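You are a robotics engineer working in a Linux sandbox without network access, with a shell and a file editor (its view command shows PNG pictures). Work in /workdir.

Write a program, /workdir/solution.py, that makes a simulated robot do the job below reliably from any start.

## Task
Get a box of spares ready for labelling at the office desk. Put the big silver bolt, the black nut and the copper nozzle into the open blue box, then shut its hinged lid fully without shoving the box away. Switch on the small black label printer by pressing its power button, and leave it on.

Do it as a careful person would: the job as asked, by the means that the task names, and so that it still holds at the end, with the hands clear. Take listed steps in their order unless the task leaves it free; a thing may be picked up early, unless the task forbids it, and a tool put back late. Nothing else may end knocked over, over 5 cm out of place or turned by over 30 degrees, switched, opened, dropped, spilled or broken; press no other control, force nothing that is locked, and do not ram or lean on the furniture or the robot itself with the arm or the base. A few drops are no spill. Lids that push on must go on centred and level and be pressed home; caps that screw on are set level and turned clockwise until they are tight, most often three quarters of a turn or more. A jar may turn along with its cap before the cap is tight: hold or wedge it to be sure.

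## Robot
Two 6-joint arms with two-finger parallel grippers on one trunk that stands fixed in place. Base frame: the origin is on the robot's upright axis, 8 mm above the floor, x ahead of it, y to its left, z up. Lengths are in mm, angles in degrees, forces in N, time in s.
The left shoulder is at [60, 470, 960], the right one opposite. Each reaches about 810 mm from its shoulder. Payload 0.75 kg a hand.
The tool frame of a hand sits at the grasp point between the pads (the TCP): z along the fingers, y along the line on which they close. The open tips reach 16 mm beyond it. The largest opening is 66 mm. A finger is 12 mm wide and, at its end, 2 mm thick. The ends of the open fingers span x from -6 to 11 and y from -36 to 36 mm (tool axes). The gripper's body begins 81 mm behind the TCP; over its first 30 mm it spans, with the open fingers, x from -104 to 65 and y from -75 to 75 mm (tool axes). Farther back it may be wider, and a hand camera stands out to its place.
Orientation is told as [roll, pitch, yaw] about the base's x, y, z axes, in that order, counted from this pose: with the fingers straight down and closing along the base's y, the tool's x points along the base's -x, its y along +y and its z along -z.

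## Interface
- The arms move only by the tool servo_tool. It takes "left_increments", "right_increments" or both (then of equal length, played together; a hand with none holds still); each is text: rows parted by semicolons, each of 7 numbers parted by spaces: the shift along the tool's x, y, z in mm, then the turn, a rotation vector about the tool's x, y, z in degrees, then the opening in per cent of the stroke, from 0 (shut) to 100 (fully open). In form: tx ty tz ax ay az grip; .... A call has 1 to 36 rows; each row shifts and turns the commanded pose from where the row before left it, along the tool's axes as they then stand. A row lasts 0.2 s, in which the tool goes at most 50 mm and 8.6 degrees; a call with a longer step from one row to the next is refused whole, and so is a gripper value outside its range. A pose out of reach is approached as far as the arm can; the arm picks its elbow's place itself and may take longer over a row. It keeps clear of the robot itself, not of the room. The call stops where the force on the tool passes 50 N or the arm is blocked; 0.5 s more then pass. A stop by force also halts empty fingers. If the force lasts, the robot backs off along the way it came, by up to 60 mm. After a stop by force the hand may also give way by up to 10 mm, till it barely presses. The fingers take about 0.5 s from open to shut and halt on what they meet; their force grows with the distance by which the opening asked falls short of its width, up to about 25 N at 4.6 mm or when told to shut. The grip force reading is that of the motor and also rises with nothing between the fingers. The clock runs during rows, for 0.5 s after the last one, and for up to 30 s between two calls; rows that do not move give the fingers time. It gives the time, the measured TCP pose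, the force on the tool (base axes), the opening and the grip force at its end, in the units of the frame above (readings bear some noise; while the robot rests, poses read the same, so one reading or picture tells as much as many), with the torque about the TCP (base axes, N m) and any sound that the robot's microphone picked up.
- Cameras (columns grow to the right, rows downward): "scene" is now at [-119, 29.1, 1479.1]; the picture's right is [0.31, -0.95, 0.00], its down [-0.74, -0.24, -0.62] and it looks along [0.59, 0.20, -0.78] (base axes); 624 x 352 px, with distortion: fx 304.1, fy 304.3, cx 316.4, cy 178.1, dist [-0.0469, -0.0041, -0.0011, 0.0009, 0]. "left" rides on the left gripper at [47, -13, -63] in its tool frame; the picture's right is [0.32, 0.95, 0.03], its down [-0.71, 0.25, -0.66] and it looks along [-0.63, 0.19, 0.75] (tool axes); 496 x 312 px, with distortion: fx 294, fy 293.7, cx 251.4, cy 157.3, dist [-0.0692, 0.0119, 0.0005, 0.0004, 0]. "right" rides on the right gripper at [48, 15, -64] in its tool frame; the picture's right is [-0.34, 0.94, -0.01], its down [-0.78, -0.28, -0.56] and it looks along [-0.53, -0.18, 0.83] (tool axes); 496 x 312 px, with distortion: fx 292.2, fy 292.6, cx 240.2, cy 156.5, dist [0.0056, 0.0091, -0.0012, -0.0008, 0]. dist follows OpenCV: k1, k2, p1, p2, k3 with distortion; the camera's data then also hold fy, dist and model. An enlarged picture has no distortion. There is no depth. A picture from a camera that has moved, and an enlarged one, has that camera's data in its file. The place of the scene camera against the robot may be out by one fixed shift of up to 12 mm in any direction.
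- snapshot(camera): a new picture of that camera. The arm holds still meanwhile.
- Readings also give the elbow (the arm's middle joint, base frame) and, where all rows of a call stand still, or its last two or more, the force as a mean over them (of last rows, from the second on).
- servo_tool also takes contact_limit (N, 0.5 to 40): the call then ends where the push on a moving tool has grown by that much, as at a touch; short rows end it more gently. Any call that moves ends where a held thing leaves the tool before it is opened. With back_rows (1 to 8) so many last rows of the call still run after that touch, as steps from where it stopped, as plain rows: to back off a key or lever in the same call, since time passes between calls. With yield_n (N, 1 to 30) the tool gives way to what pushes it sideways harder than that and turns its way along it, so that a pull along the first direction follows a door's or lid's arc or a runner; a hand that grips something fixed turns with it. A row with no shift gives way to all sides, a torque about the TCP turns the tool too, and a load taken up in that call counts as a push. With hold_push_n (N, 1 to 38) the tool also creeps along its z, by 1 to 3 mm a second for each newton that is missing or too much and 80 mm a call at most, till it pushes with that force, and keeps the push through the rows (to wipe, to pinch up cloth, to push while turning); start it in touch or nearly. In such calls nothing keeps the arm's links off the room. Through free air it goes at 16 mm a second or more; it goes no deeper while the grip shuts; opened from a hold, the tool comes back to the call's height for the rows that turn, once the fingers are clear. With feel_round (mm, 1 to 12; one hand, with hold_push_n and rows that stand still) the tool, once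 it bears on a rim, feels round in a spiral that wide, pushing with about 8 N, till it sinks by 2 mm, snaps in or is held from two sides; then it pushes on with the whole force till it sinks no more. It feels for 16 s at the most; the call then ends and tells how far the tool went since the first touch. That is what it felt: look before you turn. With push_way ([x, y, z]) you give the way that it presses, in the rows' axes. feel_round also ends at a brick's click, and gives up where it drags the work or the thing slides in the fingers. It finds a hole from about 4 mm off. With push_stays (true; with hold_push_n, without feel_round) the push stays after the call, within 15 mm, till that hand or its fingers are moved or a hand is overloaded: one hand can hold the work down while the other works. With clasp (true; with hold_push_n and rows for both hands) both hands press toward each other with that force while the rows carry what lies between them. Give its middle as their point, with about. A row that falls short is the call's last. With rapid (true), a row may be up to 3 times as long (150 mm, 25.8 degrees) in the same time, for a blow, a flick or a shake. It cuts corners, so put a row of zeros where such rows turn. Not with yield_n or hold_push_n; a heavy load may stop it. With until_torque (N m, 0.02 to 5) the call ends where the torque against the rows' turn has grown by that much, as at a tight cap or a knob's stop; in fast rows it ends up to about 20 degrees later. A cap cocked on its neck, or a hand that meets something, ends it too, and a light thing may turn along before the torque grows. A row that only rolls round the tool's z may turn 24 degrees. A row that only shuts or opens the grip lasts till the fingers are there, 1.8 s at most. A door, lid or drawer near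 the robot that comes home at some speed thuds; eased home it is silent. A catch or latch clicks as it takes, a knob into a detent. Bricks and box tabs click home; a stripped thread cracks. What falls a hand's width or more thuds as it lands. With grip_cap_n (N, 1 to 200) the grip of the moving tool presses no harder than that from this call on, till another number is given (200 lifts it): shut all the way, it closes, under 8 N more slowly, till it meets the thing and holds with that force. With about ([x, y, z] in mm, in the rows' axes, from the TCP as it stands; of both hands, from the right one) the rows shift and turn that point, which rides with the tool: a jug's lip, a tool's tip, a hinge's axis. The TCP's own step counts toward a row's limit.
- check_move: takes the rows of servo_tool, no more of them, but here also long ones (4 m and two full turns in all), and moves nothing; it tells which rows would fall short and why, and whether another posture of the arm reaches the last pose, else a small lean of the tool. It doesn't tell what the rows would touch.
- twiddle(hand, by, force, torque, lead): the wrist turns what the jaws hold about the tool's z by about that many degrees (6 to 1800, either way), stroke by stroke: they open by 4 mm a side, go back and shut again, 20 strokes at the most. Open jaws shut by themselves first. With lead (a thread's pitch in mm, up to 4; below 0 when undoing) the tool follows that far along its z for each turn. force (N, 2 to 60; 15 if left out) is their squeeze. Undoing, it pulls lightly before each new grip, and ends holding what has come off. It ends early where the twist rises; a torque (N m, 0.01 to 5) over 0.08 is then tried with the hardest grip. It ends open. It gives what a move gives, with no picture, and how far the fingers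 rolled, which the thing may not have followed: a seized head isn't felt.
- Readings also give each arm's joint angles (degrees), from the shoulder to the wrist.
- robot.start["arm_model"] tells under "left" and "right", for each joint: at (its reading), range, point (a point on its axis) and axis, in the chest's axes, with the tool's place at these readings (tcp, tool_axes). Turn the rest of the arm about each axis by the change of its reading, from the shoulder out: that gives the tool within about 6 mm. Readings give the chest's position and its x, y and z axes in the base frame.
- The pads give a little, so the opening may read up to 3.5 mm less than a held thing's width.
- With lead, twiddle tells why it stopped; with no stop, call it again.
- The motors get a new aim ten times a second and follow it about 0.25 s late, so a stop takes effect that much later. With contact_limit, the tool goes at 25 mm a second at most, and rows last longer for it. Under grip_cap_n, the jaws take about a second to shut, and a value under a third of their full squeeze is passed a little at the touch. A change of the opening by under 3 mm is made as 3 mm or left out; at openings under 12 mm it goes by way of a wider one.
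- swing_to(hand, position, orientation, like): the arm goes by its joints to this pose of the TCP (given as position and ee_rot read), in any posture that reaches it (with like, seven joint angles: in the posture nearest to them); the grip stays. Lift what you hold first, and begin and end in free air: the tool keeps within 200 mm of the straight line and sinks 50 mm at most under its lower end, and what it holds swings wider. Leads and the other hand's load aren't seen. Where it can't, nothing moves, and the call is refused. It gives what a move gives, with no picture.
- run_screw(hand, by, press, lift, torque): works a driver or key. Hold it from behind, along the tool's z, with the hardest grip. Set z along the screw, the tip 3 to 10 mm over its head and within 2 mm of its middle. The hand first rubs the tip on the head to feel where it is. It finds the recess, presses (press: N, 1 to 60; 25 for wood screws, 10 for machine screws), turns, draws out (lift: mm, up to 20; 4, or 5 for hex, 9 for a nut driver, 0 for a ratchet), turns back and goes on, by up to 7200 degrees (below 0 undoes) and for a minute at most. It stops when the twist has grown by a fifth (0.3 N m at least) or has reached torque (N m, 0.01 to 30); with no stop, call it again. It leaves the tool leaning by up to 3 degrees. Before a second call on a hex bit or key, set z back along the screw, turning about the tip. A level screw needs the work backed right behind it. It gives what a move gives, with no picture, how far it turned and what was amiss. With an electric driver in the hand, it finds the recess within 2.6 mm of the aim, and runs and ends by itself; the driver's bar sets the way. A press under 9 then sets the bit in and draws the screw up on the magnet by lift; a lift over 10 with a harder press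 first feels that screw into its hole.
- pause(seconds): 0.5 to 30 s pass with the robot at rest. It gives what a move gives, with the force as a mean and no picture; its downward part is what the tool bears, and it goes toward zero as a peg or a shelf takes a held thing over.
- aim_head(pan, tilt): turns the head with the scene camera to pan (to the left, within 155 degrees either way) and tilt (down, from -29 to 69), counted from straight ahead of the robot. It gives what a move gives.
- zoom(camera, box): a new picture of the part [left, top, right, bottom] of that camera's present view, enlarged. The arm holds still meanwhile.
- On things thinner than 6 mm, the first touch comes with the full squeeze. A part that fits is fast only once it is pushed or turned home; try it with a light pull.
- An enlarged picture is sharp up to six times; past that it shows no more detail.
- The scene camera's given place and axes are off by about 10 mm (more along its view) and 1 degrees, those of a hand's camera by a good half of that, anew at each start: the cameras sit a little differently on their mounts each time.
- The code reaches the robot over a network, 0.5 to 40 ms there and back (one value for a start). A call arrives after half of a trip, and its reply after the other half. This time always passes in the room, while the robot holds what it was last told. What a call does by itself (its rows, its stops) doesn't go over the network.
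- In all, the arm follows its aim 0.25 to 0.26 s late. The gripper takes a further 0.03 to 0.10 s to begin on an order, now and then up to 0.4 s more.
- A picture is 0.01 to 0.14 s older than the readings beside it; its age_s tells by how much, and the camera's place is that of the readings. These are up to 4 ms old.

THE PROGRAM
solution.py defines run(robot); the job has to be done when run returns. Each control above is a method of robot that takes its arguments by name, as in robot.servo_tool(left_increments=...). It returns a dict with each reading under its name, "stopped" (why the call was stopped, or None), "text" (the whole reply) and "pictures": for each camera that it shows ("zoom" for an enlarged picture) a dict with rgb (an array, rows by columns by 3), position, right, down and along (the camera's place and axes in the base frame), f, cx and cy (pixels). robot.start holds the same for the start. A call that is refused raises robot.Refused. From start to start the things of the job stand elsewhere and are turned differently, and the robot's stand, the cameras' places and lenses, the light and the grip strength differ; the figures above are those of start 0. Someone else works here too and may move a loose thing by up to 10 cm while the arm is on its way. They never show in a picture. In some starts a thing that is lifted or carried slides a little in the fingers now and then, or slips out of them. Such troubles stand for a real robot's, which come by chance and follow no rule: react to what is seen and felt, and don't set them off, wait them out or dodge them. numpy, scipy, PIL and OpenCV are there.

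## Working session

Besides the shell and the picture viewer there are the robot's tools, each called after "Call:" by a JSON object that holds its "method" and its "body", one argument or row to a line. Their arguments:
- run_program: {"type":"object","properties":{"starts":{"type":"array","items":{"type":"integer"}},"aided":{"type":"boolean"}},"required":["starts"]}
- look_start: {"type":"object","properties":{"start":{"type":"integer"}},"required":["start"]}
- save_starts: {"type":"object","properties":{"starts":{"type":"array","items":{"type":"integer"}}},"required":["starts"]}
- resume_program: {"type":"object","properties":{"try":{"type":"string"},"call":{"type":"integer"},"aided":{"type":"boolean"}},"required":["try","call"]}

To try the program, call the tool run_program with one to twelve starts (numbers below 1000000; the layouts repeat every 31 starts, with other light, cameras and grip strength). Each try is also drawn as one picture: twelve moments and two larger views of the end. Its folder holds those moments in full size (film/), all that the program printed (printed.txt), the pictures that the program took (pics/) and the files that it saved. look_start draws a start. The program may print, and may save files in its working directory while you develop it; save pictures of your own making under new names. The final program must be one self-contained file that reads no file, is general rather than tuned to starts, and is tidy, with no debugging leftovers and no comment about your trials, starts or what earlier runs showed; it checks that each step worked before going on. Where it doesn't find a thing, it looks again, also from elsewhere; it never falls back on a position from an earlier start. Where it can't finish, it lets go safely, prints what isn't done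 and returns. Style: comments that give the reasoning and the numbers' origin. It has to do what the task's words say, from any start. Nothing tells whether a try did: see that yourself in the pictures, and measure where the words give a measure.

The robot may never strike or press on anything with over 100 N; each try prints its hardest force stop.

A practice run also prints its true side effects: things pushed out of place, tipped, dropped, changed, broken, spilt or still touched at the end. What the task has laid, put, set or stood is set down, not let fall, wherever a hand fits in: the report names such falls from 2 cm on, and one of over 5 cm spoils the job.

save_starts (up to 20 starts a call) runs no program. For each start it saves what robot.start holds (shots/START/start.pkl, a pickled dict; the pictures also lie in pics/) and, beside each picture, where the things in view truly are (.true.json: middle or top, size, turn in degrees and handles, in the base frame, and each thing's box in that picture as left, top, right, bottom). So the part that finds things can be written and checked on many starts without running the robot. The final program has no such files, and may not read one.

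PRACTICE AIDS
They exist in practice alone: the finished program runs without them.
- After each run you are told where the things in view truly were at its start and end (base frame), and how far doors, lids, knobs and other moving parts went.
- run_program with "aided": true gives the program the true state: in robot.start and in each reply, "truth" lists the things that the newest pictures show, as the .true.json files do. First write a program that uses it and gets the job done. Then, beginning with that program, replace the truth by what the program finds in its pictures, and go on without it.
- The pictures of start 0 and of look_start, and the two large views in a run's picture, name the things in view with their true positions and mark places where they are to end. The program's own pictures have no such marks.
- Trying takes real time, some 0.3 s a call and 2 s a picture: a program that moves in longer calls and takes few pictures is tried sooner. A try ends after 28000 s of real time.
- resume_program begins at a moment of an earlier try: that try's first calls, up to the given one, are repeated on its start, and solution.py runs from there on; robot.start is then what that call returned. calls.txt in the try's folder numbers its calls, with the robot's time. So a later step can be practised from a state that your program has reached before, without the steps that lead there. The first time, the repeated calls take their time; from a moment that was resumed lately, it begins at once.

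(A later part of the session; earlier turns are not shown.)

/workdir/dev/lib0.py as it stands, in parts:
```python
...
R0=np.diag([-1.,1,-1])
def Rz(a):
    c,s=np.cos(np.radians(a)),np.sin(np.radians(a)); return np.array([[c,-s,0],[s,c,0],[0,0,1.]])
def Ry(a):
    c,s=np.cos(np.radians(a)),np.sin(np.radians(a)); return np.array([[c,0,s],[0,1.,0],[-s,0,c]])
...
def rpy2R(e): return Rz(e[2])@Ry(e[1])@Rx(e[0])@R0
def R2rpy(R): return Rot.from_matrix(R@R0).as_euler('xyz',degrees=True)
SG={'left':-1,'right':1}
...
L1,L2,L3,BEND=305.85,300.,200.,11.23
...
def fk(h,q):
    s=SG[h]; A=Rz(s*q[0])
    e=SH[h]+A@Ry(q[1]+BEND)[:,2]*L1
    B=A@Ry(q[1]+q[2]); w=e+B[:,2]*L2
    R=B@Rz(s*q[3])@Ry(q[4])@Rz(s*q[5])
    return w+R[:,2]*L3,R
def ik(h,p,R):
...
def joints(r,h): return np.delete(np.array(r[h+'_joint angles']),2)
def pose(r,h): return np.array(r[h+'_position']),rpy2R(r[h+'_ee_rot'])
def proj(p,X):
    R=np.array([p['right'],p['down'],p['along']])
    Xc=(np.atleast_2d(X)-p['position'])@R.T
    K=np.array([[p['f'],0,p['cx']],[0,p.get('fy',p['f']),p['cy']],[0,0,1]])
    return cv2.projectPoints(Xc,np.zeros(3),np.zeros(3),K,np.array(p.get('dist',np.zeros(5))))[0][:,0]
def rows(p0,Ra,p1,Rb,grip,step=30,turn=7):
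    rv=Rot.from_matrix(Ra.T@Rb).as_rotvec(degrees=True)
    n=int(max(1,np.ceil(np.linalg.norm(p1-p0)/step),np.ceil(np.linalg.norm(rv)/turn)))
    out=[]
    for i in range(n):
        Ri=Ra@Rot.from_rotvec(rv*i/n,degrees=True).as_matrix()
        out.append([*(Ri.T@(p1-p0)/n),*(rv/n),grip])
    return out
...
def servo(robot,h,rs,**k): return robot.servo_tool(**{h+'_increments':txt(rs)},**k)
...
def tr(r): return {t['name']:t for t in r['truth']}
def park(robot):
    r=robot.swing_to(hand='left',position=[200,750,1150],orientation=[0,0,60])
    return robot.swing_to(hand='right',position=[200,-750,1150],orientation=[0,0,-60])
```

```bash
cd /workdir && cat $(ls -d runs/*start20 | tail -1)/printed.txt | head -58
```

```text
swing 380 400 950 t 7.9 [379.8, 401.1, 950.2] [-0.1, 0.4, 0.3] F [1.0, 0.4, 7.5] w 65.9 0.1 None {}
zero t 8.8 [379.6, 400.8, 950.0] [-0.1, 0.4, 0.2] F [0.9, 0.5, 7.8] w 65.9 0.1 None {}
zero t 9.7 [379.6, 400.8, 950.0] [-0.1, 0.4, 0.2] F [-0.4, 1.4, 7.1] w 65.9 0.0 None {}
(0, 0, 5) t 10.4 [380.2, 400.7, 945.1] [-0.1, 0.4, 0.2] F [0.0, -0.3, 7.7] w 65.9 0.1 None {}
(0, 0, 5) t 11.1 [379.6, 400.8, 939.9] [-0.1, 0.4, 0.2] F [2.2, 0.1, 7.4] w 65.9 0.0 None {}
(0, 0, -5) t 11.8 [378.1, 401.1, 939.8] [0.0, 0.8, 0.2] F [-7.2, 1.0, -3.9] w 65.9 0.1 None {}
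(0, 0, -5) t 12.5 [376.6, 401.4, 941.1] [0.1, 1.4, 0.3] F [-5.7, 1.9, -5.9] w 65.9 0.1 None {}
(0, 0, -5) t 13.2 [377.1, 401.4, 944.5] [0.2, 1.7, 0.2] F [-4.1, -0.2, -6.7] w 65.9 0.2 None {}
(0, 0, -5) t 14.0 [376.7, 401.4, 947.0] [0.3, 2.0, 0.3] F [-1.8, 0.4, -8.3] w 65.9 0.1 None {}
(0, 0, -5) t 14.7 [377.4, 401.2, 950.9] [0.3, 2.3, 0.3] F [0.9, 0.8, -9.1] w 65.9 0.0 None {}
(0, 5, 0) t 15.4 [377.8, 403.5, 951.2] [0.3, 2.2, 0.2] F [5.8, -3.1, -6.3] w 65.9 0.1 None {}
(0, 5, 0) t 16.1 [379.0, 408.6, 951.6] [0.3, 2.1, 0.2] F [7.8, -3.2, -5.3] w 65.9 0.2 None {}
(0, 5, 0) t 16.8 [379.3, 413.2, 953.1] [0.2, 2.0, 0.2] F [9.6, -2.5, -5.1] w 65.9 0.0 None {}
(0, -5, 0) t 17.5 [378.9, 411.2, 953.4] [0.2, 2.0, 0.3] F [4.1, -0.5, -6.7] w 65.9 0.1 None {}
(0, -5, 0) t 18.2 [377.7, 406.1, 953.7] [0.2, 2.0, 0.3] F [4.6, 0.1, -5.5] w 65.9 0.0 None {}
(0, -5, 0) t 18.9 [376.8, 401.4, 953.5] [0.3, 2.0, 0.3] F [-0.6, 2.0, -5.6] w 65.9 0.2 None {}
(0, -5, 0) t 19.6 [377.1, 397.1, 954.7] [0.2, 1.9, 0.2] F [-3.3, 1.8, -7.5] w 65.9 0.1 None {}
(5, 0, 0) t 20.4 [376.8, 396.7, 955.4] [0.2, 1.8, 0.2] F [13.8, -2.6, -2.1] w 65.9 0.0 None {}
(5, 0, 0) t 21.1 [370.6, 396.6, 954.9] [0.3, 2.0, 0.3] F [14.3, -1.3, -0.6] w 65.9 0.0 None {}
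(5, 0, 0) t 21.8 [365.2, 396.5, 955.3] [0.3, 2.1, 0.3] F [14.7, -2.7, 1.9] w 65.9 0.0 None {}
(-5, 0, 0) t 22.5 [365.7, 396.4, 955.8] [0.3, 2.0, 0.3] F [-3.6, 2.5, -5.6] w 65.9 0.0 None {}
(-5, 0, 0) t 23.2 [370.6, 395.9, 960.0] [0.1, 1.1, 0.2] F [-9.7, 0.5, -3.1] w 65.9 0.1 None {}
(-5, 0, 0) t 23.9 [375.7, 394.6, 961.8] [0.0, 0.7, 0.2] F [-11.8, 1.4, -4.2] w 65.9 0.1 None {}
(0, 0, 40) t 24.6 [377.3, 395.4, 927.4] [-0.1, 0.4, 0.2] F [0.8, -1.7, 5.8] w 65.9 0.0 None {}
(0, 0, -40) t 25.3 [377.3, 395.7, 951.4] [0.4, 2.4, 0.2] F [1.5, -1.5, -8.7] w 65.9 0.0 None {}
(0, 0, 40) t 26.1 [380.0, 396.7, 927.4] [-0.1, 0.4, 0.2] F [0.8, -1.9, 5.7] w 65.9 0.1 None {}
(0, 0, -40) t 26.8 [376.2, 397.7, 950.5] [0.4, 2.4, 0.2] F [1.9, 0.7, -8.8] w 65.9 0.0 None {}
(0, 40, 0) t 27.5 [379.5, 434.1, 955.5] [0.1, 1.9, 0.1] F [14.6, -2.8, -0.4] w 65.9 0.1 None {}
(0, -40, 0) t 28.2 [376.8, 399.4, 957.9] [0.3, 1.3, 0.1] F [-6.1, 1.5, -5.8] w 65.9 0.1 None {}
(40, 0, 0) t 28.9 [342.0, 397.1, 961.0] [0.5, 1.6, 0.0] F [13.3, -2.2, 0.9] w 65.9 0.0 None {}
(-40, 0, 0) t 29.6 [374.7, 395.9, 965.4] [0.2, 0.4, -0.1] F [-10.1, 2.2, -4.9] w 65.9 0.1 None {}
pause t 32.1 [376.4, 395.5, 965.1] [0.2, 0.4, 0.0] F [-11.7, 2.5, -3.8] w 65.9 0.1 None {}
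down150 t 33.6 [379.9, 393.7, 817.2] [0.2, 0.2, 0.0] F [2.7, 0.2, 6.2] w 0.0 19.1 None {}
down4 t 34.5 [380.3, 393.4, 812.1] [0.2, 0.2, 0.0] F [1.5, -0.2, 5.6] w 0.0 18.9 None {}
down4 t 35.4 [380.3, 393.6, 807.4] [0.2, 0.2, 0.0] F [2.3, -1.5, 7.1] w 0.0 19.3 None {}
down4 t 36.4 [380.6, 393.5, 803.1] [0.2, 0.1, -0.1] F [0.9, -2.2, 7.1] w 0.0 19.3 None {}
down4 t 37.3 [379.8, 394.7, 798.8] [0.2, 0.2, 0.1] F [0.1, -0.9, 7.0] w 0.0 18.4 None {}
down4 t 38.2 [379.5, 394.7, 795.5] [0.2, 0.1, 0.0] F [2.6, -1.6, 7.3] w 0.0 19.3 None {}
down4 t 39.1 [379.7, 394.7, 791.0] [0.2, 0.2, 0.0] F [1.8, -0.9, 7.2] w 0.0 19.1 None {}
down4 t 40.0 [379.8, 394.6, 787.0] [0.2, 0.2, 0.0] F [1.8, -1.1, 6.2] w 0.0 18.8 None {}
down4 t 40.9 [379.8, 394.8, 782.9] [0.2, 0.1, 0.0] F [3.4, -1.1, 6.7] w 0.0 19.2 None {}
down4 t 41.8 [379.1, 394.9, 779.2] [0.2, 0.3, 0.0] F [0.5, 0.6, 6.4] w 0.0 19.0 None {}
down4 t 42.7 [379.8, 394.6, 775.6] [0.2, 0.2, 0.0] F [2.4, -0.3, 7.4] w 0.0 19.5 None {}
down4 t 43.6 [379.3, 394.5, 771.6] [0.2, 0.1, 0.0] F [2.8, -1.6, 6.6] w 0.0 18.9 None {}
down4 t 44.5 [379.2, 394.8, 768.9] [0.2, 0.1, 0.0] F [1.5, -0.5, 13.5] w 0.0 19.2 None {}
down4 t 45.5 [379.4, 394.9, 768.7] [0.2, 0.0, 0.0] F [-1.8, 0.6, 22.7] w 0.0 19.1 None {}
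down4 t 46.4 [379.5, 394.9, 768.5] [0.2, -0.1, 0.0] F [-7.0, 1.8, 34.8] w 0.0 19.3 None {}
up60 t 47.3 [370.3, 396.6, 807.4] [0.8, 2.1, 0.0] F [-0.5, 0.1, -9.9] w 0.0 18.9 None {}
touch 1 t 48.5 [372.2, 396.2, 807.8] [0.7, 1.5, 0.0] F [-5.4, 2.1, -0.9] w 0.0 19.1 stopped in row 4 (left hand): the force on the tool changed by as much as was asked; the commanded pose now lies on the row's line, as far along as the tool got {}
up50 t 49.5 [369.0, 394.3, 849.7] [1.1, 2.9, 0.0] F [0.8, 1.4, -10.6] w 0.0 19.2 None {}
touch 3 t 50.5 [369.5, 394.1, 850.2] [1.1, 2.8, 0.0] F [-3.1, 1.3, -0.8] w 0.0 18.7 stopped in row 3 (left hand): the force on the tool changed by as much as was asked; the commanded pose now lies on the row's line, as far along as the tool got {}
up50 t 51.4 [367.7, 394.8, 890.2] [1.5, 4.3, 0.1] F [0.7, -0.7, -9.0] w 0.0 18.4 None {}
touch 6 t 52.9 [372.4, 393.5, 889.4] [1.2, 2.9, 0.1] F [2.6, -0.5, -2.3] w 0.0 18.6 stopped in row 5 (left hand): the force on the tool changed by as much as was asked; the commanded pose now lies on the row's line, as far along as the tool got {}
up50 t 53.8 [371.7, 393.9, 931.5] [1.5, 4.2, 0.2] F [2.4, 0.7, -9.4] w 0.0 19.3 None {}
time_s: 53.8
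left_position: [371.7, 393.9, 931.5]
left_ee_rot: [1.5, 4.2, 0.2]
left_contact_force: [2.4, 0.7, -9.4]
```

```bash
cd /workdir && cat > dev/e2.py <<'E'
def run(robot):
    rng=np.random.default_rng(1)
    park(robot)
    T=tr(robot.start); n=np.array(T['delivery note']['centre'])
    D={'start':robot.start,'scene':[],'hand':[]}
    b=np.array(T['lunch box']['centre'])
    c=(n+b)/2-robot.start['pictures']['scene']['position']
    robot.aim_head(pan=np.degrees(np.arctan2(c[1],c[0])),tilt=np.degrees(np.arctan2(-c[2],np.hypot(*c[:2]))))
    r=robot.snapshot(camera='scene'); p=r['pictures']['scene']; D['scene'].append(p); T.update(tr(r))
    for X in (n,b):
        u,v=proj(p,X)[0]; w=80 if X is n else 140
        z=robot.zoom(camera='scene',box=[int(u-w),int(v-w*0.56),int(u+w),int(v+w*.56)]); D['scene'].append(z['pictures']['zoom']); T.update(tr(z))
    h='left'
    p0,Rt=pose(robot.start,h); c=robot.start['pictures'][h]
    cp=Rt.T@(c['position']-p0); ca=Rt.T@(c['along']-0.15*c['down']); ca/=np.linalg.norm(ca)
    P=[]
    while len(P)<36:
        R=rpy2R([rng.uniform(-35,35),rng.uniform(-35,35),0])@Rz(rng.uniform(-180,180))
        a=R@ca
        if a[2]>-0.7: continue
        p=n-a*rng.uniform(230,400)-R@cp
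        q=ik(h,p,R)
        if q is None or p[2]<n[2]+130 or p[0]<260 or q[4]<20 or np.linalg.norm((p-b)[:2])<230 and p[2]<1000: continue
        P.append((q[5],p,R))
    P.sort(key=lambda t:t[0])
    for _,p,R in P:
        try: r=robot.swing_to(hand=h,position=list(p+[0,0,25]),orientation=list(R2rpy(R)),like=list(np.insert(ik(h,p,R),2,0)))
        except robot.Refused as e: print(str(e)[:80]); continue
        r=servo(robot,h,rows(p+[0,0,25],R,p,R,100,step=13)+[[0,0,0,0,0,0,100]])
        s=robot.snapshot(camera=h); T.update(tr(s))
        D['hand'].append((h,r,s['pictures'][h]))
    D['fing']=[]
    for g in (100,60,30,0):
        r=servo(robot,h,[[0,0,0,0,0,0,g]]*2)
        D['fing'].append((h,r,robot.snapshot(camera=h)['pictures'][h]))
    D['T']=T
    pickle.dump(D,open('d.pkl','wb'))
E
cat dev/lib0.py dev/e2.py > solution.py
```

```text
(no output)
```

Call:
{"method": "run_program", "body": {
  "starts": [20,4,12],
  "aided": true
}}

```text
start 20: the program ran to its end; ended at 107 s after 122 calls; force stops 0; side effects: none; picture: runs/006_start20/film.png
truly, at the start (base frame, mm): hex bolt middle [459.0, 96.0, 768.0], turned -118.0 degrees; lunch box middle [610.0, 158.0, 774.0], turned -36.0 degrees; hex nut middle [365.0, 151.0, 761.0], turned 140.0 degrees; gas nozzle middle [555.0, 15.0, 784.0], turned 56.0 degrees; lunch box lid middle [672.0, 243.0, 857.0], turned to 105.0 degrees (shut 0.0, open 105.0); label printer power button middle [678.0, -152.0, 836.0], slid to -0.0 (shut 0.0, open 2.0); delivery note middle [301.0, 308.0, 754.0], its own corners [[172.0, 311.0, 753.0], [255.0, 188.0, 753.0], [429.0, 305.0, 753.0], [347.0, 428.0, 753.0]], 100% lying open; stack of paper middle [515.0, 503.0, 765.0], turned -138.0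 degrees
truly, at the end (base frame, mm): hex bolt middle [459.0, 96.0, 768.0], turned -118.0 degrees; lunch box middle [610.0, 158.0, 774.0], turned -36.0 degrees; hex nut middle [365.0, 151.0, 761.0], turned 140.0 degrees; gas nozzle middle [555.0, 15.0, 784.0], turned 56.0 degrees; lunch box lid middle [672.0, 243.0, 857.0], turned to 105.0 degrees (shut 0.0, open 105.0); label printer power button middle [678.0, -152.0, 836.0], slid to -0.0 (shut 0.0, open 2.0); delivery note middle [301.0, 308.0, 754.0], its own corners [[172.0, 311.0, 753.0], [255.0, 188.0, 753.0], [429.0, 305.0, 753.0], [347.0, 428.0, 753.0]], 100% lying open; stack of paper middle [515.0, 503.0, 765.0], turned -138.0 degrees
truly, parts that move: lunch box lid turns from 0 (shut) to 105 (open) degrees: 105 at the start, 105 to 105 on the way, 105 at the end; label printer power button slides from 0 (shut) to 2 (open) mm: -0 at the start, -0 to -0 on the way, -0 at the end

start 4: the program crashed; ended at 5 s after 2 calls; force stops 0; side effects: none; picture: runs/006_start4/film.png
truly, at the start (base frame, mm): hex bolt middle [289.0, -146.0, 763.0], turned 54.0 degrees; lunch box middle [468.0, -337.0, 770.0], turned 179.0 degrees; hex nut middle [385.0, -30.0, 755.0], turned -132.0 degrees; gas nozzle middle [236.0, -410.0, 778.0], turned -104.0 degrees; lunch box lid middle [467.0, -457.0, 865.0], turned to 105.0 degrees (shut 0.0, open 105.0); label printer middle [308.0, -600.0, 812.0], turned -89.0 degrees
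truly, at the end (base frame, mm): hex bolt middle [289.0, -146.0, 763.0], turned 54.0 degrees; lunch box middle [468.0, -337.0, 770.0], turned 179.0 degrees; hex nut middle [385.0, -30.0, 755.0], turned -132.0 degrees; gas nozzle middle [236.0, -410.0, 778.0], turned -104.0 degrees; lunch box lid middle [467.0, -457.0, 865.0], turned to 105.0 degrees (shut 0.0, open 105.0); label printer middle [308.0, -600.0, 812.0], turned -89.0 degrees
truly, parts that move: lunch box lid turns from 0 (shut) to 105 (open) degrees: 105 at the start, 105 to 105 on the way, 105 at the end
Traceback (most recent call last):
  File "solution.py", line 58, in run
    T=tr(robot.start); n=np.array(T['delivery note']['centre'])
                                  ~^^^^^^^^^^^^^^^^^
KeyError: 'delivery note'

start 12: the program ran to its end; ended at 112 s after 122 calls; force stops 0; side effects: none; picture: runs/006_start12/film.png
truly, at the start (base frame, mm): hex bolt middle [343.0, -102.0, 770.0], turned -2.0 degrees; lunch box middle [590.0, -220.0, 778.0], turned 102.0 degrees; hex nut middle [450.0, 8.0, 763.0], turned 100.0 degrees; gas nozzle middle [344.0, -253.0, 785.0], turned 141.0 degrees; lunch box lid middle [479.0, -244.0, 867.0], turned to 105.0 degrees (shut 0.0, open 105.0); label printer power button middle [416.0, -430.0, 839.0], slid to -0.0 (shut 0.0, open 2.0); delivery note middle [419.0, 131.0, 757.0], its own corners [[318.0, 212.0, 756.0], [309.0, 64.0, 756.0], [519.0, 51.0, 756.0], [528.0, 199.0, 756.0]], 100% lying open; label printer middle [445.0, -520.0, 821.0], turned 176.0 degrees
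truly, at the end (base frame, mm): hex bolt middle [343.0, -102.0, 770.0], turned -2.0 degrees; lunch box middle [590.0, -220.0, 778.0], turned 102.0 degrees; hex nut middle [450.0, 8.0, 763.0], turned 100.0 degrees; gas nozzle middle [344.0, -253.0, 785.0], turned 141.0 degrees; lunch box lid middle [479.0, -244.0, 867.0], turned to 105.0 degrees (shut 0.0, open 105.0); label printer power button middle [416.0, -430.0, 839.0], slid to -0.0 (shut 0.0, open 2.0); delivery note middle [419.0, 131.0, 757.0], its own corners [[318.0, 212.0, 756.0], [309.0, 64.0, 756.0], [519.0, 51.0, 756.0], [528.0, 199.0, 756.0]], 100% lying open; stack of paper middle [711.0, 112.0, 768.0], turned -175.0 degrees
truly, parts that move: lunch box lid turns from 0 (shut) to 105 (open) degrees: 105 at the start, 105 to 105 on the way, 105 at the end; label printer power button slides from 0 (shut) to 2 (open) mm: -0 at the start, -0 to -0 on the way, -0 at the end
```

```bash
cd /workdir && ls runs/006_start20 && cat > dev/mont.py <<'E'
import numpy as np
from PIL import Image
def mont(ims,cols,path='/workdir/dev/m.png',scale=1.0):
    h=max(i.shape[0] for i in ims); w=max(i.shape[1] for i in ims)
    W=Image.new('RGB',(w*cols,h*((len(ims)+cols-1)//cols)))
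    for k,i in enumerate(ims): W.paste(Image.fromarray(np.asarray(i).astype(np.uint8)),((k%cols)*w,(k//cols)*h))
    if scale!=1: W=W.resize((int(W.width*scale),int(W.height*scale)),Image.LANCZOS)
    W.save(path)
E
cd dev; python3 -c "
import pickle,glob
from mont import mont
D=pickle.load(open(glob.glob('../runs/006_start20/**/d.pkl',recursive=True)[0],'rb'))
mont([x[2]['rgb'] for x in D['hand'][::5]]+[x[2]['rgb'] for x in D['fing']],4,scale=0.8)
print([x[1]['left_grip_width'] for x in D['fing']])
"
```

```text
calls.txt
d.pkl
film
film.png
pics
printed.txt
solution.py
[65.9, 40.2, 19.9, 0.0]
```

View /workdir/dev/m.png

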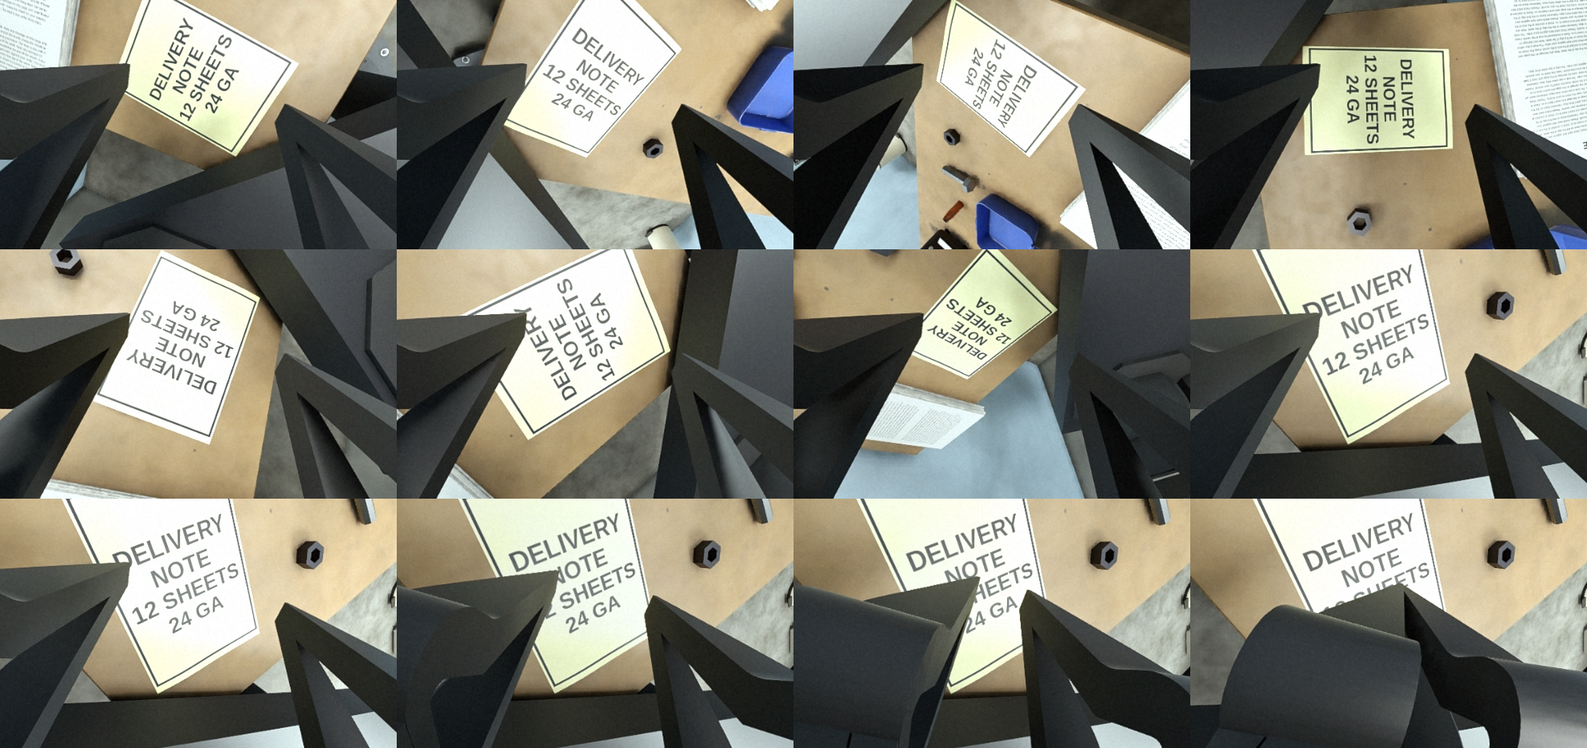

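```bash
cd /workdir/dev && cat > pnp.py <<'E'
import pickle,glob,sys
from lib0 import *
from mont import mont
from scipy.optimize import least_squares
from scipy.ndimage import map_coordinates as mc
def K(p): return np.array([[p['f'],0,p['cx']],[0,p.get('fy',p['f']),p['cy']],[0,0,1]])
def process(run):
    D=pickle.load(open(run+'/d.pkl','rb')); T=D['T']
    C=np.array(T['delivery note']['own_corners']); C[:,2]=T['delivery note']['top_z']-0.5
    c=C.mean(0); ex=(C[1]-C[0]+C[2]-C[3])/2; ey=(C[3]-C[0]+C[2]-C[1])/2
    a=(np.arctan2(ex[1],ex[0])); a2=np.arctan2(-ey[0],ey[1]); a=a+0.66*((a2-a+np.pi)%(2*np.pi)-np.pi)
    ex=np.array([np.cos(a),np.sin(a),0]); ey=np.array([-ex[1],ex[0],0])
    C=np.array([c+ex*74*i+ey*105*j for i,j in[(-1,-1),(1,-1),(1,1),(-1,1)]])
    z=D['scene'][1]; g=z['rgb'][...,1].astype(np.float32)
    uv=proj(z,C); m=(cv2.GaussianBlur(g,(0,0),1)>cv2.threshold(z['rgb'][...,1],0,255,cv2.THRESH_OTSU)[0]+25).astype(np.uint8)
    m=cv2.morphologyEx(m,cv2.MORPH_CLOSE,np.ones((7,7)))
    cs=cv2.findContours(m,cv2.RETR_EXTERNAL,cv2.CHAIN_APPROX_NONE)[0]
    ct=[k for k in cs if cv2.pointPolygonTest(k,tuple(uv.mean(0)),False)>0][0]
    q=cv2.approxPolyDP(cv2.convexHull(ct),8,True)[:,0].astype(float)
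    q=np.array([q[np.argmin(np.linalg.norm(q-q.mean(0)-(u-uv.mean(0)),axis=1))] for u in uv])
    Ls=[]
    for i in range(4):
        A,B=q[i],q[(i+1)%4]; d=(B-A)/np.linalg.norm(B-A); n=np.array([-d[1],d[0]])
        if n@(A-q.mean(0))<0:n=-n
        pts=[]
        for t in np.linspace(.1,.9,40):
            s=np.arange(-3,5,.1); P=A+(B-A)*t+s[:,None]*n; v=mc(g,[P[:,1],P[:,0]],order=3); pts.append(P[np.argmin(np.gradient(v))])
        vx,vy,x,y=cv2.fitLine(np.float32(pts),cv2.DIST_L1,0,.01,.01).ravel(); Ls.append(np.cross([x,y,1],[x+vx,y+vy,1]))
    q=np.array([np.cross(Ls[i-1],Ls[i]) for i in range(4)]); q=q[:,:2]/q[:,2:]
    H=cv2.getPerspectiveTransform(np.float32(C[:,:2]),np.float32(q))
    gx,gy=np.meshgrid(np.arange(-72,72.1,1),np.arange(-103,103.1,1)); G=c+gx[...,None]*ex-gy[...,None]*ey
    u=cv2.perspectiveTransform(G[...,:2].astype(np.float32),H); tem=cv2.remap(g,u[...,0],u[...,1],cv2.INTER_CUBIC)
    def hp(a,s=1.0):
        a=cv2.GaussianBlur(a,(0,0),s); a=a-cv2.GaussianBlur(a,(0,0),8); return a/np.sqrt(cv2.GaussianBlur(a*a,(0,0),15)+9)
    sift=cv2.SIFT_create(); k0,d0=sift.detectAndCompute(tem.clip(0,255).astype(np.uint8),None)
    out=[]
    for h,r,p in D['hand']:
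        im=p['rgb'][...,1]; k1,d1=sift.detectAndCompute(im,None)
        ms=[a for a,b in cv2.BFMatcher().knnMatch(d0,d1,k=2) if a.distance<.85*b.distance]
        X=np.array([c+(k0[a.queryIdx].pt[0]-72)*ex-(k0[a.queryIdx].pt[1]-103)*ey for a in ms]); U=np.array([k1[a.trainIdx].pt for a in ms])
        if len(ms)<10: continue
        ok,rv,tv,inl=cv2.solvePnPRansac(X-c,U,K(p),p['dist'],reprojectionError=2,iterationsCount=1000,flags=cv2.SOLVEPNP_IPPE)
        if not ok or len(inl)<10: continue
        x=np.r_[rv.ravel(),tv.ravel()]; imf=im.astype(np.float32)
        def warp(x):
            u=cv2.projectPoints((G-c).reshape(-1,3),x[:3],x[3:],K(p),p['dist'])[0][:,0]
            return mc(imf,[u[:,1],u[:,0]],order=1).reshape(gx.shape)
        w=warp(x); ok=cv2.erode((cv2.morphologyEx(w,cv2.MORPH_CLOSE,np.ones((9,9)))>0.75*np.percentile(w,80)).astype(np.uint8),np.ones((15,15)))>0
        t=hp(tem)
        res=least_squares(lambda x:(hp(warp(x))-t)[ok],x,loss='soft_l1',f_scale=.3,x_scale=[.003]*3+[1]*3,diff_step=1e-3,max_nfev=12,jac=lambda x:np.stack([((hp(warp(x+e))-hp(warp(x-e)))[ok])/(2*e.sum()) for e in np.diag([.002]*3+[.2,.2,.5])],1))
        x=res.x; Rc=cv2.Rodrigues(x[:3])[0]; pos=c-Rc.T@x[3:]
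        out.append(dict(h=h,r={k:v for k,v in r.items() if k.startswith(h)},p={k:v for k,v in p.items() if k!='rgb'},R=Rc.T,pos=pos,rms=np.sqrt(np.mean(res.fun**2))))
    pickle.dump(out,open(run+'/pnp.pkl','wb')); print(run,len(out),np.round([o['rms'] for o in out],2))
for run in sys.argv[1:]: process(run)
E
time python3 pnp.py ../runs/006_start20 ../runs/006_start12
cat > fit.py <<'E'
import pickle,sys
from lib0 import *
from scipy.optimize import least_squares
np.set_printoptions(precision=2,suppress=True,linewidth=170)
for run in sys.argv[1:]:
    O=[o for o in pickle.load(open(run+'/pnp.pkl','rb')) if o['rms']<0.4]
    h=O[0]['h']
    for o in O:
        o['q']=joints(o['r'],h); p,R=pose(o['r'],h); o['Rc']=np.array([o['p'][k] for k in('right','down','along')]).T
        o['cp']=R.T@(o['p']['position']-p); o['cR']=R.T@o['Rc']
    print('fk err',np.std([fk(h,o['q'])[0]-pose(o['r'],h)[0] for o in O],0),np.mean([fk(h,o['q'])[0]-pose(o['r'],h)[0] for o in O],0))
    cp=np.mean([o['cp'] for o in O],0); cR=Rot.from_matrix([o['cR'] for o in O]).mean().as_matrix()
    def grav(q):
        def U(q):
            s=SG[h]; A=Rz(s*q[0]); e=A@Ry(q[1]+BEND)[:,2]*L1; B=A@Ry(q[1]+q[2]); R=B@Rz(s*q[3])@Ry(q[4])
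            return (2.4*e[2]+1.6*B[2,2]*L2+0.9*R[2,2]*100)*9.81e-3
        return np.array([(U(q+d)-U(q-d))/np.radians(0.2) for d in np.eye(6)*.1])
    def res(x,mode):
        out=[]
        for o in O:
            dq=x[:6].copy(); t=grav(o['q'])
            if mode>=1: dq[1:5]+=x[12:16]*t[1:5]
            if mode>=2: dq[1:5]+=x[16:20]*np.tanh(t[1:5]/0.1)
            p0,R0_=fk(h,o['q']); p,R=fk(h,o['q']+dq)
            dR=R@R0_.T
            pc=p+dR@(o['p']['position']-p0)+R@x[6:9]; Rc=dR@o['Rc']@Rot.from_rotvec(x[9:12],degrees=True).as_matrix()
            e=Rot.from_matrix(o['R']@Rc.T).as_rotvec(degrees=True)
            a=o['R'][:,2]*300
            out.append(np.r_[o['pos']-pc,e*5,(o['pos']+a-pc-Rc[:,2]*300)*2])
        return np.r_[np.ravel(out),x*0.1]
    print(run,'raw rms',np.sqrt((res(np.zeros(20),0)[:-20].reshape(-1,9)**2).mean(0))/[1,1,1,5,5,5,2,2,2])
    for mode in range(3):
        s=least_squares(res,np.zeros(20),args=(mode,),loss='soft_l1',f_scale=3)
        print(mode,'dq',s.x[:6],'cam',s.x[6:12],'g',s.x[12:],'\n   rms',np.sqrt((s.fun[:-20].reshape(-1,9)**2).mean(0))/[1,1,1,5,5,5,2,2,2])
E
python3 fit.py ../runs/006_start20 ../runs/006_start12
```

```text
Traceback (most recent call last):
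  File "/workdir/dev/pnp.py", line 54, in <module>
    for run in sys.argv[1:]: process(run)
                             ~~~~~~~^^^^^
  File "/workdir/dev/pnp.py", line 50, in process
    res=least_squares(lambda x:(hp(warp(x))-t)[ok],x,loss='soft_l1',f_scale=.3,x_scale=[.003]*3+[1]*3,diff_step=1e-3,max_nfev=12,jac=lambda x:np.stack([((hp(warp(x+e))-hp(warp(x-e)))[ok])/(2*e.sum()) for e in np.diag([.002]*3+[.2,.2,.5])],1))
ValueError: Initial guess is outside of provided bounds

real	0m50.512s
user	1m15.324s
sys	0m5.914s
Traceback (most recent call last):
  File "/workdir/dev/fit.py", line 6, in <module>
    O=[o for o in pickle.load(open(run+'/pnp.pkl','rb')) if o['rms']<0.4]
                              ~~~~^^^^^^^^^^^^^^^^^^^^^
FileNotFoundError: [Errno 2] No such file or directory: '../runs/006_start20/pnp.pkl'
```

```bash
cd /workdir/dev && sed -i 's/flags=cv2.SOLVEPNP_IPPE/flags=cv2.SOLVEPNP_SQPNP/; s/if not ok or len(inl)<10: continue/if not ok or len(inl)<10 or not np.isfinite(rv).all(): continue/' pnp.py && python3 - <<'E'
s=open('/workdir/dev/pnp.py').read()
s=s.replace("u=cv2.projectPoints((G-c).reshape(-1,3),x[:3],x[3:],K(p),p['dist'])[0][:,0]","Y=(G-c).reshape(-1,3)@cv2.Rodrigues(x[:3])[0].T+x[3:]; a,b=Y[:,0]/Y[:,2],Y[:,1]/Y[:,2]; r2=a*a+b*b; k=p['dist']; f=1+k[0]*r2+k[1]*r2*r2; u=np.c_[p['cx']+p['f']*(a*f+2*k[2]*a*b+k[3]*(r2+2*a*a)),p['cy']+p['fy']*(b*f+k[2]*(r2+2*b*b)+2*k[3]*a*b)]")
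open('/workdir/dev/pnp.py','w').write(s)
E
export OMP_NUM_THREADS=1; (python3 pnp.py ../runs/006_start20 & python3 pnp.py ../runs/006_start12; wait); python3 fit.py ../runs/006_start20 ../runs/006_start12
```

```text
../runs/006_start12 36 [0.24 0.25 0.21 0.2  0.23 0.2  0.28 0.19 0.24 0.24 0.16 0.19 0.18 0.19
 0.18 0.19 0.2  0.21 0.19 0.24 0.15 0.19 0.18 0.17 0.24 0.25 0.29 0.22
 0.2  0.18 0.23 0.29 0.3  0.26 0.24 0.24]Traceback (most recent call last):
  File "/workdir/dev/pnp.py", line 54, in <module>
    for run in sys.argv[1:]: process(run)
                             ~~~~~~~^^^^^
  File "/workdir/dev/pnp.py", line 42, in process
    ok,rv,tv,inl=cv2.solvePnPRansac(X-c,U,K(p),p['dist'],reprojectionError=2,iterationsCount=1000,flags=cv2.SOLVEPNP_SQPNP)
                 ~~~~~~~~~~~~~~~~~~^^^^^^^^^^^^^^^^^^^^^^^^^^^^^^^^^^^^^^^^^^^^^^^^^^^^^^^^^^^^^^^^^^^^^^^^^^^^^^^^^^^^^^^^
cv2.error: OpenCV(4.12.0) /io/opencv/modules/calib3d/src/sqpnp.cpp:238: error: (-215:Assertion failed) point_coordinate_variance >= POINT_VARIANCE_THRESHOLD in function 'computeOmega'

Traceback (most recent call last):
  File "/workdir/dev/fit.py", line 6, in <module>
    O=[o for o in pickle.load(open(run+'/pnp.pkl','rb')) if o['rms']<0.4]
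                              ~~~~^^^^^^^^^^^^^^^^^^^^^
FileNotFoundError: [Errno 2] No such file or directory: '../runs/006_start20/pnp.pkl'
```

```bash
cd /workdir/dev && python3 - <<'E'
s=open('/workdir/dev/pnp.py').read()
s=s.replace("        ok,rv,tv,inl=cv2.solvePnPRansac(X-c,U,K(p),p['dist'],reprojectionError=2,iterationsCount=1000,flags=cv2.SOLVEPNP_SQPNP)","        try: ok,rv,tv,inl=cv2.solvePnPRansac(X-c,U,K(p),p['dist'],reprojectionError=2,iterationsCount=1000,flags=cv2.SOLVEPNP_SQPNP)\n        except cv2.error: continue")
open('/workdir/dev/pnp.py','w').write(s)
E
export OMP_NUM_THREADS=1; python3 pnp.py ../runs/006_start20; python3 fit.py ../runs/006_start20 ../runs/006_start12
```

```text
../runs/006_start20 30 [0.95 1.06 0.55 1.06 0.71 0.95 0.96 0.76 0.89 0.8  0.73 1.03 0.77 0.69
 0.98 0.94 0.86 0.97 0.85 0.82 0.84 0.88 0.99 1.02 1.04 0.89 0.69 0.91
 0.56 0.58]Traceback (most recent call last):
  File "/workdir/dev/fit.py", line 7, in <module>
    h=O[0]['h']
      ~^^^
IndexError: list index out of range
```

```bash
cd /workdir/dev && python3 fit.py ../runs/006_start12; python3 -c "
import pickle,glob
from mont import mont
D=pickle.load(open('../runs/006_start20/d.pkl','rb'))
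mont([x['rgb'] for x in D['scene']],3,scale=0.8)
"
```

```text
fk err [0.27 0.2  0.27] [ 0.01 -0.03 -0.24]
../runs/006_start12 raw rms [3.14 4.23 4.03 1.44 1.11 1.45 5.29 8.34 5.88]
0 dq [-0.21  0.46 -0.36  1.6  -0.51 -7.62] cam [ 0.77 -5.02 -4.05 -0.43  2.9  -4.5 ] g [0. 0. 0. 0. 0. 0. 0. 0.] 
   rms [1.9  2.25 1.58 0.44 0.36 0.16 0.57 0.84 1.2 ]
1 dq [-0.17 -0.2  -0.75  1.56 -0.68 -4.41] cam [ 1.84 -2.42 -4.62 -0.33  1.18 -1.85] g [-0.07 -0.13  0.17  0.46  0.    0.    0.    0.  ] 
   rms [1.68 2.34 1.45 0.44 0.38 0.14 0.37 0.58 0.59]
2 dq [-0.17 -0.1  -0.37  1.56 -0.68 -4.38] cam [ 1.85 -2.4  -4.63 -0.33  1.16 -1.83] g [-0.07 -0.13  0.15  0.46  0.1   0.37  0.   -0.  ] 
   rms [1.68 2.34 1.45 0.44 0.38 0.14 0.37 0.58 0.59]
```

View /workdir/dev/m.png

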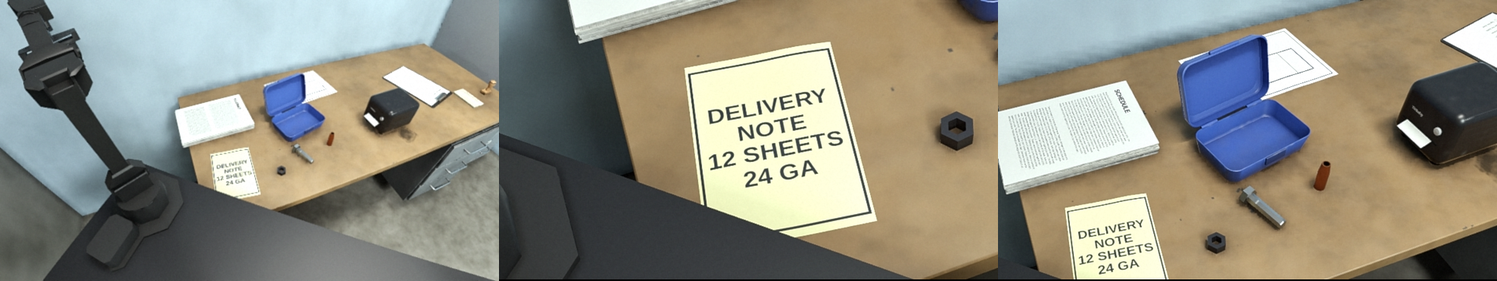

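```bash
cd /workdir && cat >> dev/lib0.py <<'E'
def zoomat(robot,X,w,cam='scene'):
    p=robot.snapshot(camera=cam)['pictures'][cam] if not hasattr(zoomat,'p') else zoomat.p
    zoomat.p=p
    u,v=proj(p,np.array(X,float))[0]
    return robot.zoom(camera=cam,box=[max(0,int(u-w)),max(0,int(v-w*0.56)),int(u+w),int(v+w*.56)])
def aim(robot,X):
    c=np.array(X)-robot.start['pictures']['scene']['position']
    robot.aim_head(pan=np.degrees(np.arctan2(c[1],c[0])),tilt=np.degrees(np.arctan2(-c[2],np.hypot(*c[:2]))))
    if hasattr(zoomat,'p'): del zoomat.p
def toolR(z,y):
    z=np.array(z,float)/np.linalg.norm(z); y=np.array(y,float); y=y-z*(y@z); y/=np.linalg.norm(y); return np.c_[np.cross(y,z),y,z]
def extra(r): return {k:v for k,v in r.items() if not k.startswith(('left','right','chest','head','text','truth','pict','time','stopped'))}
E
cat > dev/e3.py <<'E'
def run(robot):
    park(robot)
    T=tr(robot.start); B=T['label printer power button']; L=T['lunch box lid']
    h='left'; up=np.array([0,0,1.])
    # lid
    piv=np.array(L['pivot']); c=np.array(T['lunch box']['centre']); f=c-piv; f[2]=0; f/=np.linalg.norm(f); W=T['lunch box']['size'][1]
    def pt(a,u,n): a=np.radians(a); return piv+(f*np.cos(a)+up*np.sin(a))*u+(-f*np.sin(a)+up*np.cos(a))*n
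    aim(robot,c)
    R=rpy2R([0,0,np.degrees(np.arctan2(f[1],f[0]))])
    tip=lambda a: pt(a,W*0.8,27)+up*16
    p=pt(105,W*.8,50)+up*16
    robot.swing_to(hand=h,position=list(p+up*80),orientation=list(R2rpy(R)))
    r=servo(robot,h,rows(p+up*80,R,p,R,0))
    for a in (105,95,85,75,65,50,35,20,10,5,2,0,-1,-2,-3,-4,-5,-6,-7,-9):
        q=tip(a); r=servo(robot,h,rows(p,R,q,R,0,step=6)); p=q
        t=tr(zoomat(robot,c+up*50,90)) if a in(105,85,65,35,10,2,0,-2,-4,-6,-9) else tr(r)
        print(a,np.round(np.array(r[h+'_position'])-q,1),r[h+'_contact_force'],t['lunch box lid']['now'],t['lunch box']['centre'],extra(r))
    r=servo(robot,h,rows(p,R,p+up*200,R,0)); print(extra(r))
    park(robot)
    print(tr(zoomat(robot,c+up*20,60))['lunch box lid'])
    # gripper shape
    X=np.array([330,200,1180.]); aim(robot,X+up*90)
    d=X-robot.start['pictures']['scene']['position']; az=np.degrees(np.arctan2(d[1],d[0]))
    D=[]
    for yaw,g in((0,100),(0,0),(90,0),(180-50,100)):
        R=Rz(az)@Ry(23)@Rz(-yaw)@R0
        r=robot.swing_to(hand=h,position=list(X),orientation=list(R2rpy(R)))
        r=servo(robot,h,[[0,0,0,0,0,0,g]])
        D.append((r,zoomat(robot,X-R[:,2]*100,150)['pictures']['zoom']))
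    pickle.dump(D,open('d.pkl','wb'))
E
cat dev/lib0.py dev/e3.py > solution.py
```

```text
(no output)
```

Call:
{"method": "run_program", "body": {
  "starts": [28],
  "aided": true
}}

```text
start 28: the program ran to its end; ended at 48 s after 55 calls; force stops 0; side effects: none; picture: runs/007_start28/film.png
truly, at the start (base frame, mm): hex bolt middle [441.0, 0.0, 765.0], turned -172.0 degrees; lunch box middle [526.0, 242.0, 770.0], turned 24.0 degrees; hex nut middle [374.0, 99.0, 758.0], turned -93.0 degrees; gas nozzle middle [555.0, 20.0, 781.0], turned -17.0 degrees; lunch box lid middle [485.0, 337.0, 852.0], turned to 105.0 degrees (shut 0.0, open 105.0); label printer power button middle [578.0, -202.0, 833.0], slid to -0.0 (shut 0.0, open 2.0); delivery note middle [268.0, 351.0, 751.0], its own corners [[139.0, 350.0, 750.0], [225.0, 230.0, 750.0], [396.0, 352.0, 750.0], [310.0, 472.0, 750.0]], 100% lying open; label printer middle [672.0, -187.0, 815.0], turned -103.0 degrees
truly, at the end (base frame, mm): hex bolt middle [441.0, 0.0, 765.0], turned -172.0 degrees; lunch box middle [549.0, 201.0, 770.0], turned 23.0 degrees; hex nut middle [374.0, 99.0, 758.0], turned -93.0 degrees; gas nozzle middle [555.0, 20.0, 781.0], turned -17.0 degrees; lunch box lid middle [550.0, 200.0, 815.0], turned to 2.6 degrees (shut 0.0, open 105.0); delivery note middle [268.0, 351.0, 751.0], its own corners [[139.0, 350.0, 750.0], [225.0, 230.0, 750.0], [396.0, 352.0, 750.0], [310.0, 472.0, 750.0]], 100% lying open
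truly, parts that move: lunch box lid turns from 0 (shut) to 105 (open) degrees: 105 at the start, 1.7 to 105 on the way, 2.6 at the end; label printer power button slides from 0 (shut) to 2 (open) mm: -0 at the start, -0 to -0 on the way, -0 at the end
105 [-2.5  2.  -3.7] [-15.8, 5.7, -0.6] 104.6 [533.0, 227.0, 770.0] {}
95 [-3.4  3.  -4.5] [-15.7, 5.5, -1.8] 100.3 [535.0, 222.0, 770.0] {}
85 [-3.8  2.8 -6.4] [-16.1, 6.4, -1.2] 98.5 [541.0, 210.0, 770.0] {}
75 [-3.2  3.1 -5.8] [-17.1, 7.2, -2.8] 89.5 [541.0, 209.0, 770.0] {}
65 [-2.4  2.2 -6.2] [-17.3, 7.9, -1.8] 79.5 [541.0, 209.0, 770.0] {}
50 [-2.   1.9 -5.4] [-17.7, 9.0, -1.0] 53.7 [541.0, 209.0, 770.0] {}
35 [-2.9  3.  -6.9] [-19.7, 10.1, -0.9] 2.6 [541.0, 209.0, 770.0] {}
20 [-1.9  2.  -6.9] [-19.7, 10.8, -0.9] 2.6 [541.0, 209.0, 770.0] {}
10 [-2.7  2.9 -6.6] [-18.8, 10.6, 2.0] 2.6 [541.0, 209.0, 770.0] {}
5 [-3.2  2.8 -4.3] [-18.4, 10.8, 4.1] 2.5 [542.0, 208.0, 770.0] {}
2 [-1.9  3.1  0.7] [-17.3, 9.9, 7.3] 2.3 [544.0, 206.0, 770.0] {}
0 [-0.8  3.1  4. ] [-14.3, 9.6, 10.8] 2.1 [545.0, 205.0, 770.0] {}
-1 [-0.8  3.   5.6] [-14.3, 9.1, 12.1] 2.1 [546.0, 205.0, 770.0] {}
-2 [0.1 2.2 7.4] [-15.9, 10.3, 12.7] 2.0 [547.0, 204.0, 770.0] {}
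-3 [0.8 2.1 8.9] [-15.1, 9.8, 13.6] 1.9 [548.0, 203.0, 770.0] {}
-4 [ 2.5  1.4 10.6] [-15.6, 9.8, 15.2] 1.9 [549.0, 202.0, 770.0] {}
-5 [ 2.9  1.2 12.5] [-15.0, 9.3, 16.6] 1.8 [550.0, 201.0, 770.0] {}
-6 [ 3.5  1.1 14.4] [-14.0, 8.3, 17.9] 1.8 [551.0, 201.0, 770.0] {}
-7 [ 3.7  1.1 16.2] [-15.8, 10.6, 18.3] 1.7 [551.0, 200.0, 770.0] {}
-9 [ 4.8  0.3 19.6] [-15.1, 9.4, 20.5] 1.7 [552.0, 199.0, 770.0] {}
{}
{'name': 'lunch box lid', 'centre': [550.0, 200.0, 815.0], 'handles': [[575.0, 140.0, 803.0]], 'moves': 'turns', 'axis': [-0.92, -0.39, 0.0], 'pivot': [524.0, 262.0, 791.0], 'now': 2.6, 'shut_open': [0.0, 105.0]}
```

```bash
cd /workdir/dev && python3 -c "
import pickle,glob,numpy as np
from PIL import Image
from mont import mont
fs=sorted(glob.glob('../runs/007_start28/pics/*zoom.png'))
mont([np.array(Image.open(fs[i])) for i in (0,1,3,11)],2,scale=1)
from lib0 import *
D=pickle.load(open('../runs/007_start28/d.pkl','rb'))
ims=[]
for r,p in D:
    im=p['rgb'].copy(); im=(255*(im/255.)**0.55).astype(np.uint8); im=cv2.resize(im,None,fx=2,fy=2,interpolation=cv2.INTER_CUBIC); P,R=pose(r,'left')
    ax=0 if abs(R[:,0]@p['right'])>abs(R[:,1]@p['right']) else 1
    for a in range(-100,101,20):
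        for z in range(-240,21,20):
            u=proj(p,P+R[:,ax]*a+R[:,2]*z)[0]*2+.5; cv2.circle(im,(int(u[0]),int(u[1])),2,(255,0,0) if a==0 or z%100==0 else (0,255,0) if a>0 else (255,255,0),-1)
    ims.append(im[:,330:930])
mont(ims,4,'/workdir/dev/m2.png',scale=.8)
"
```

```text
(no output)
```

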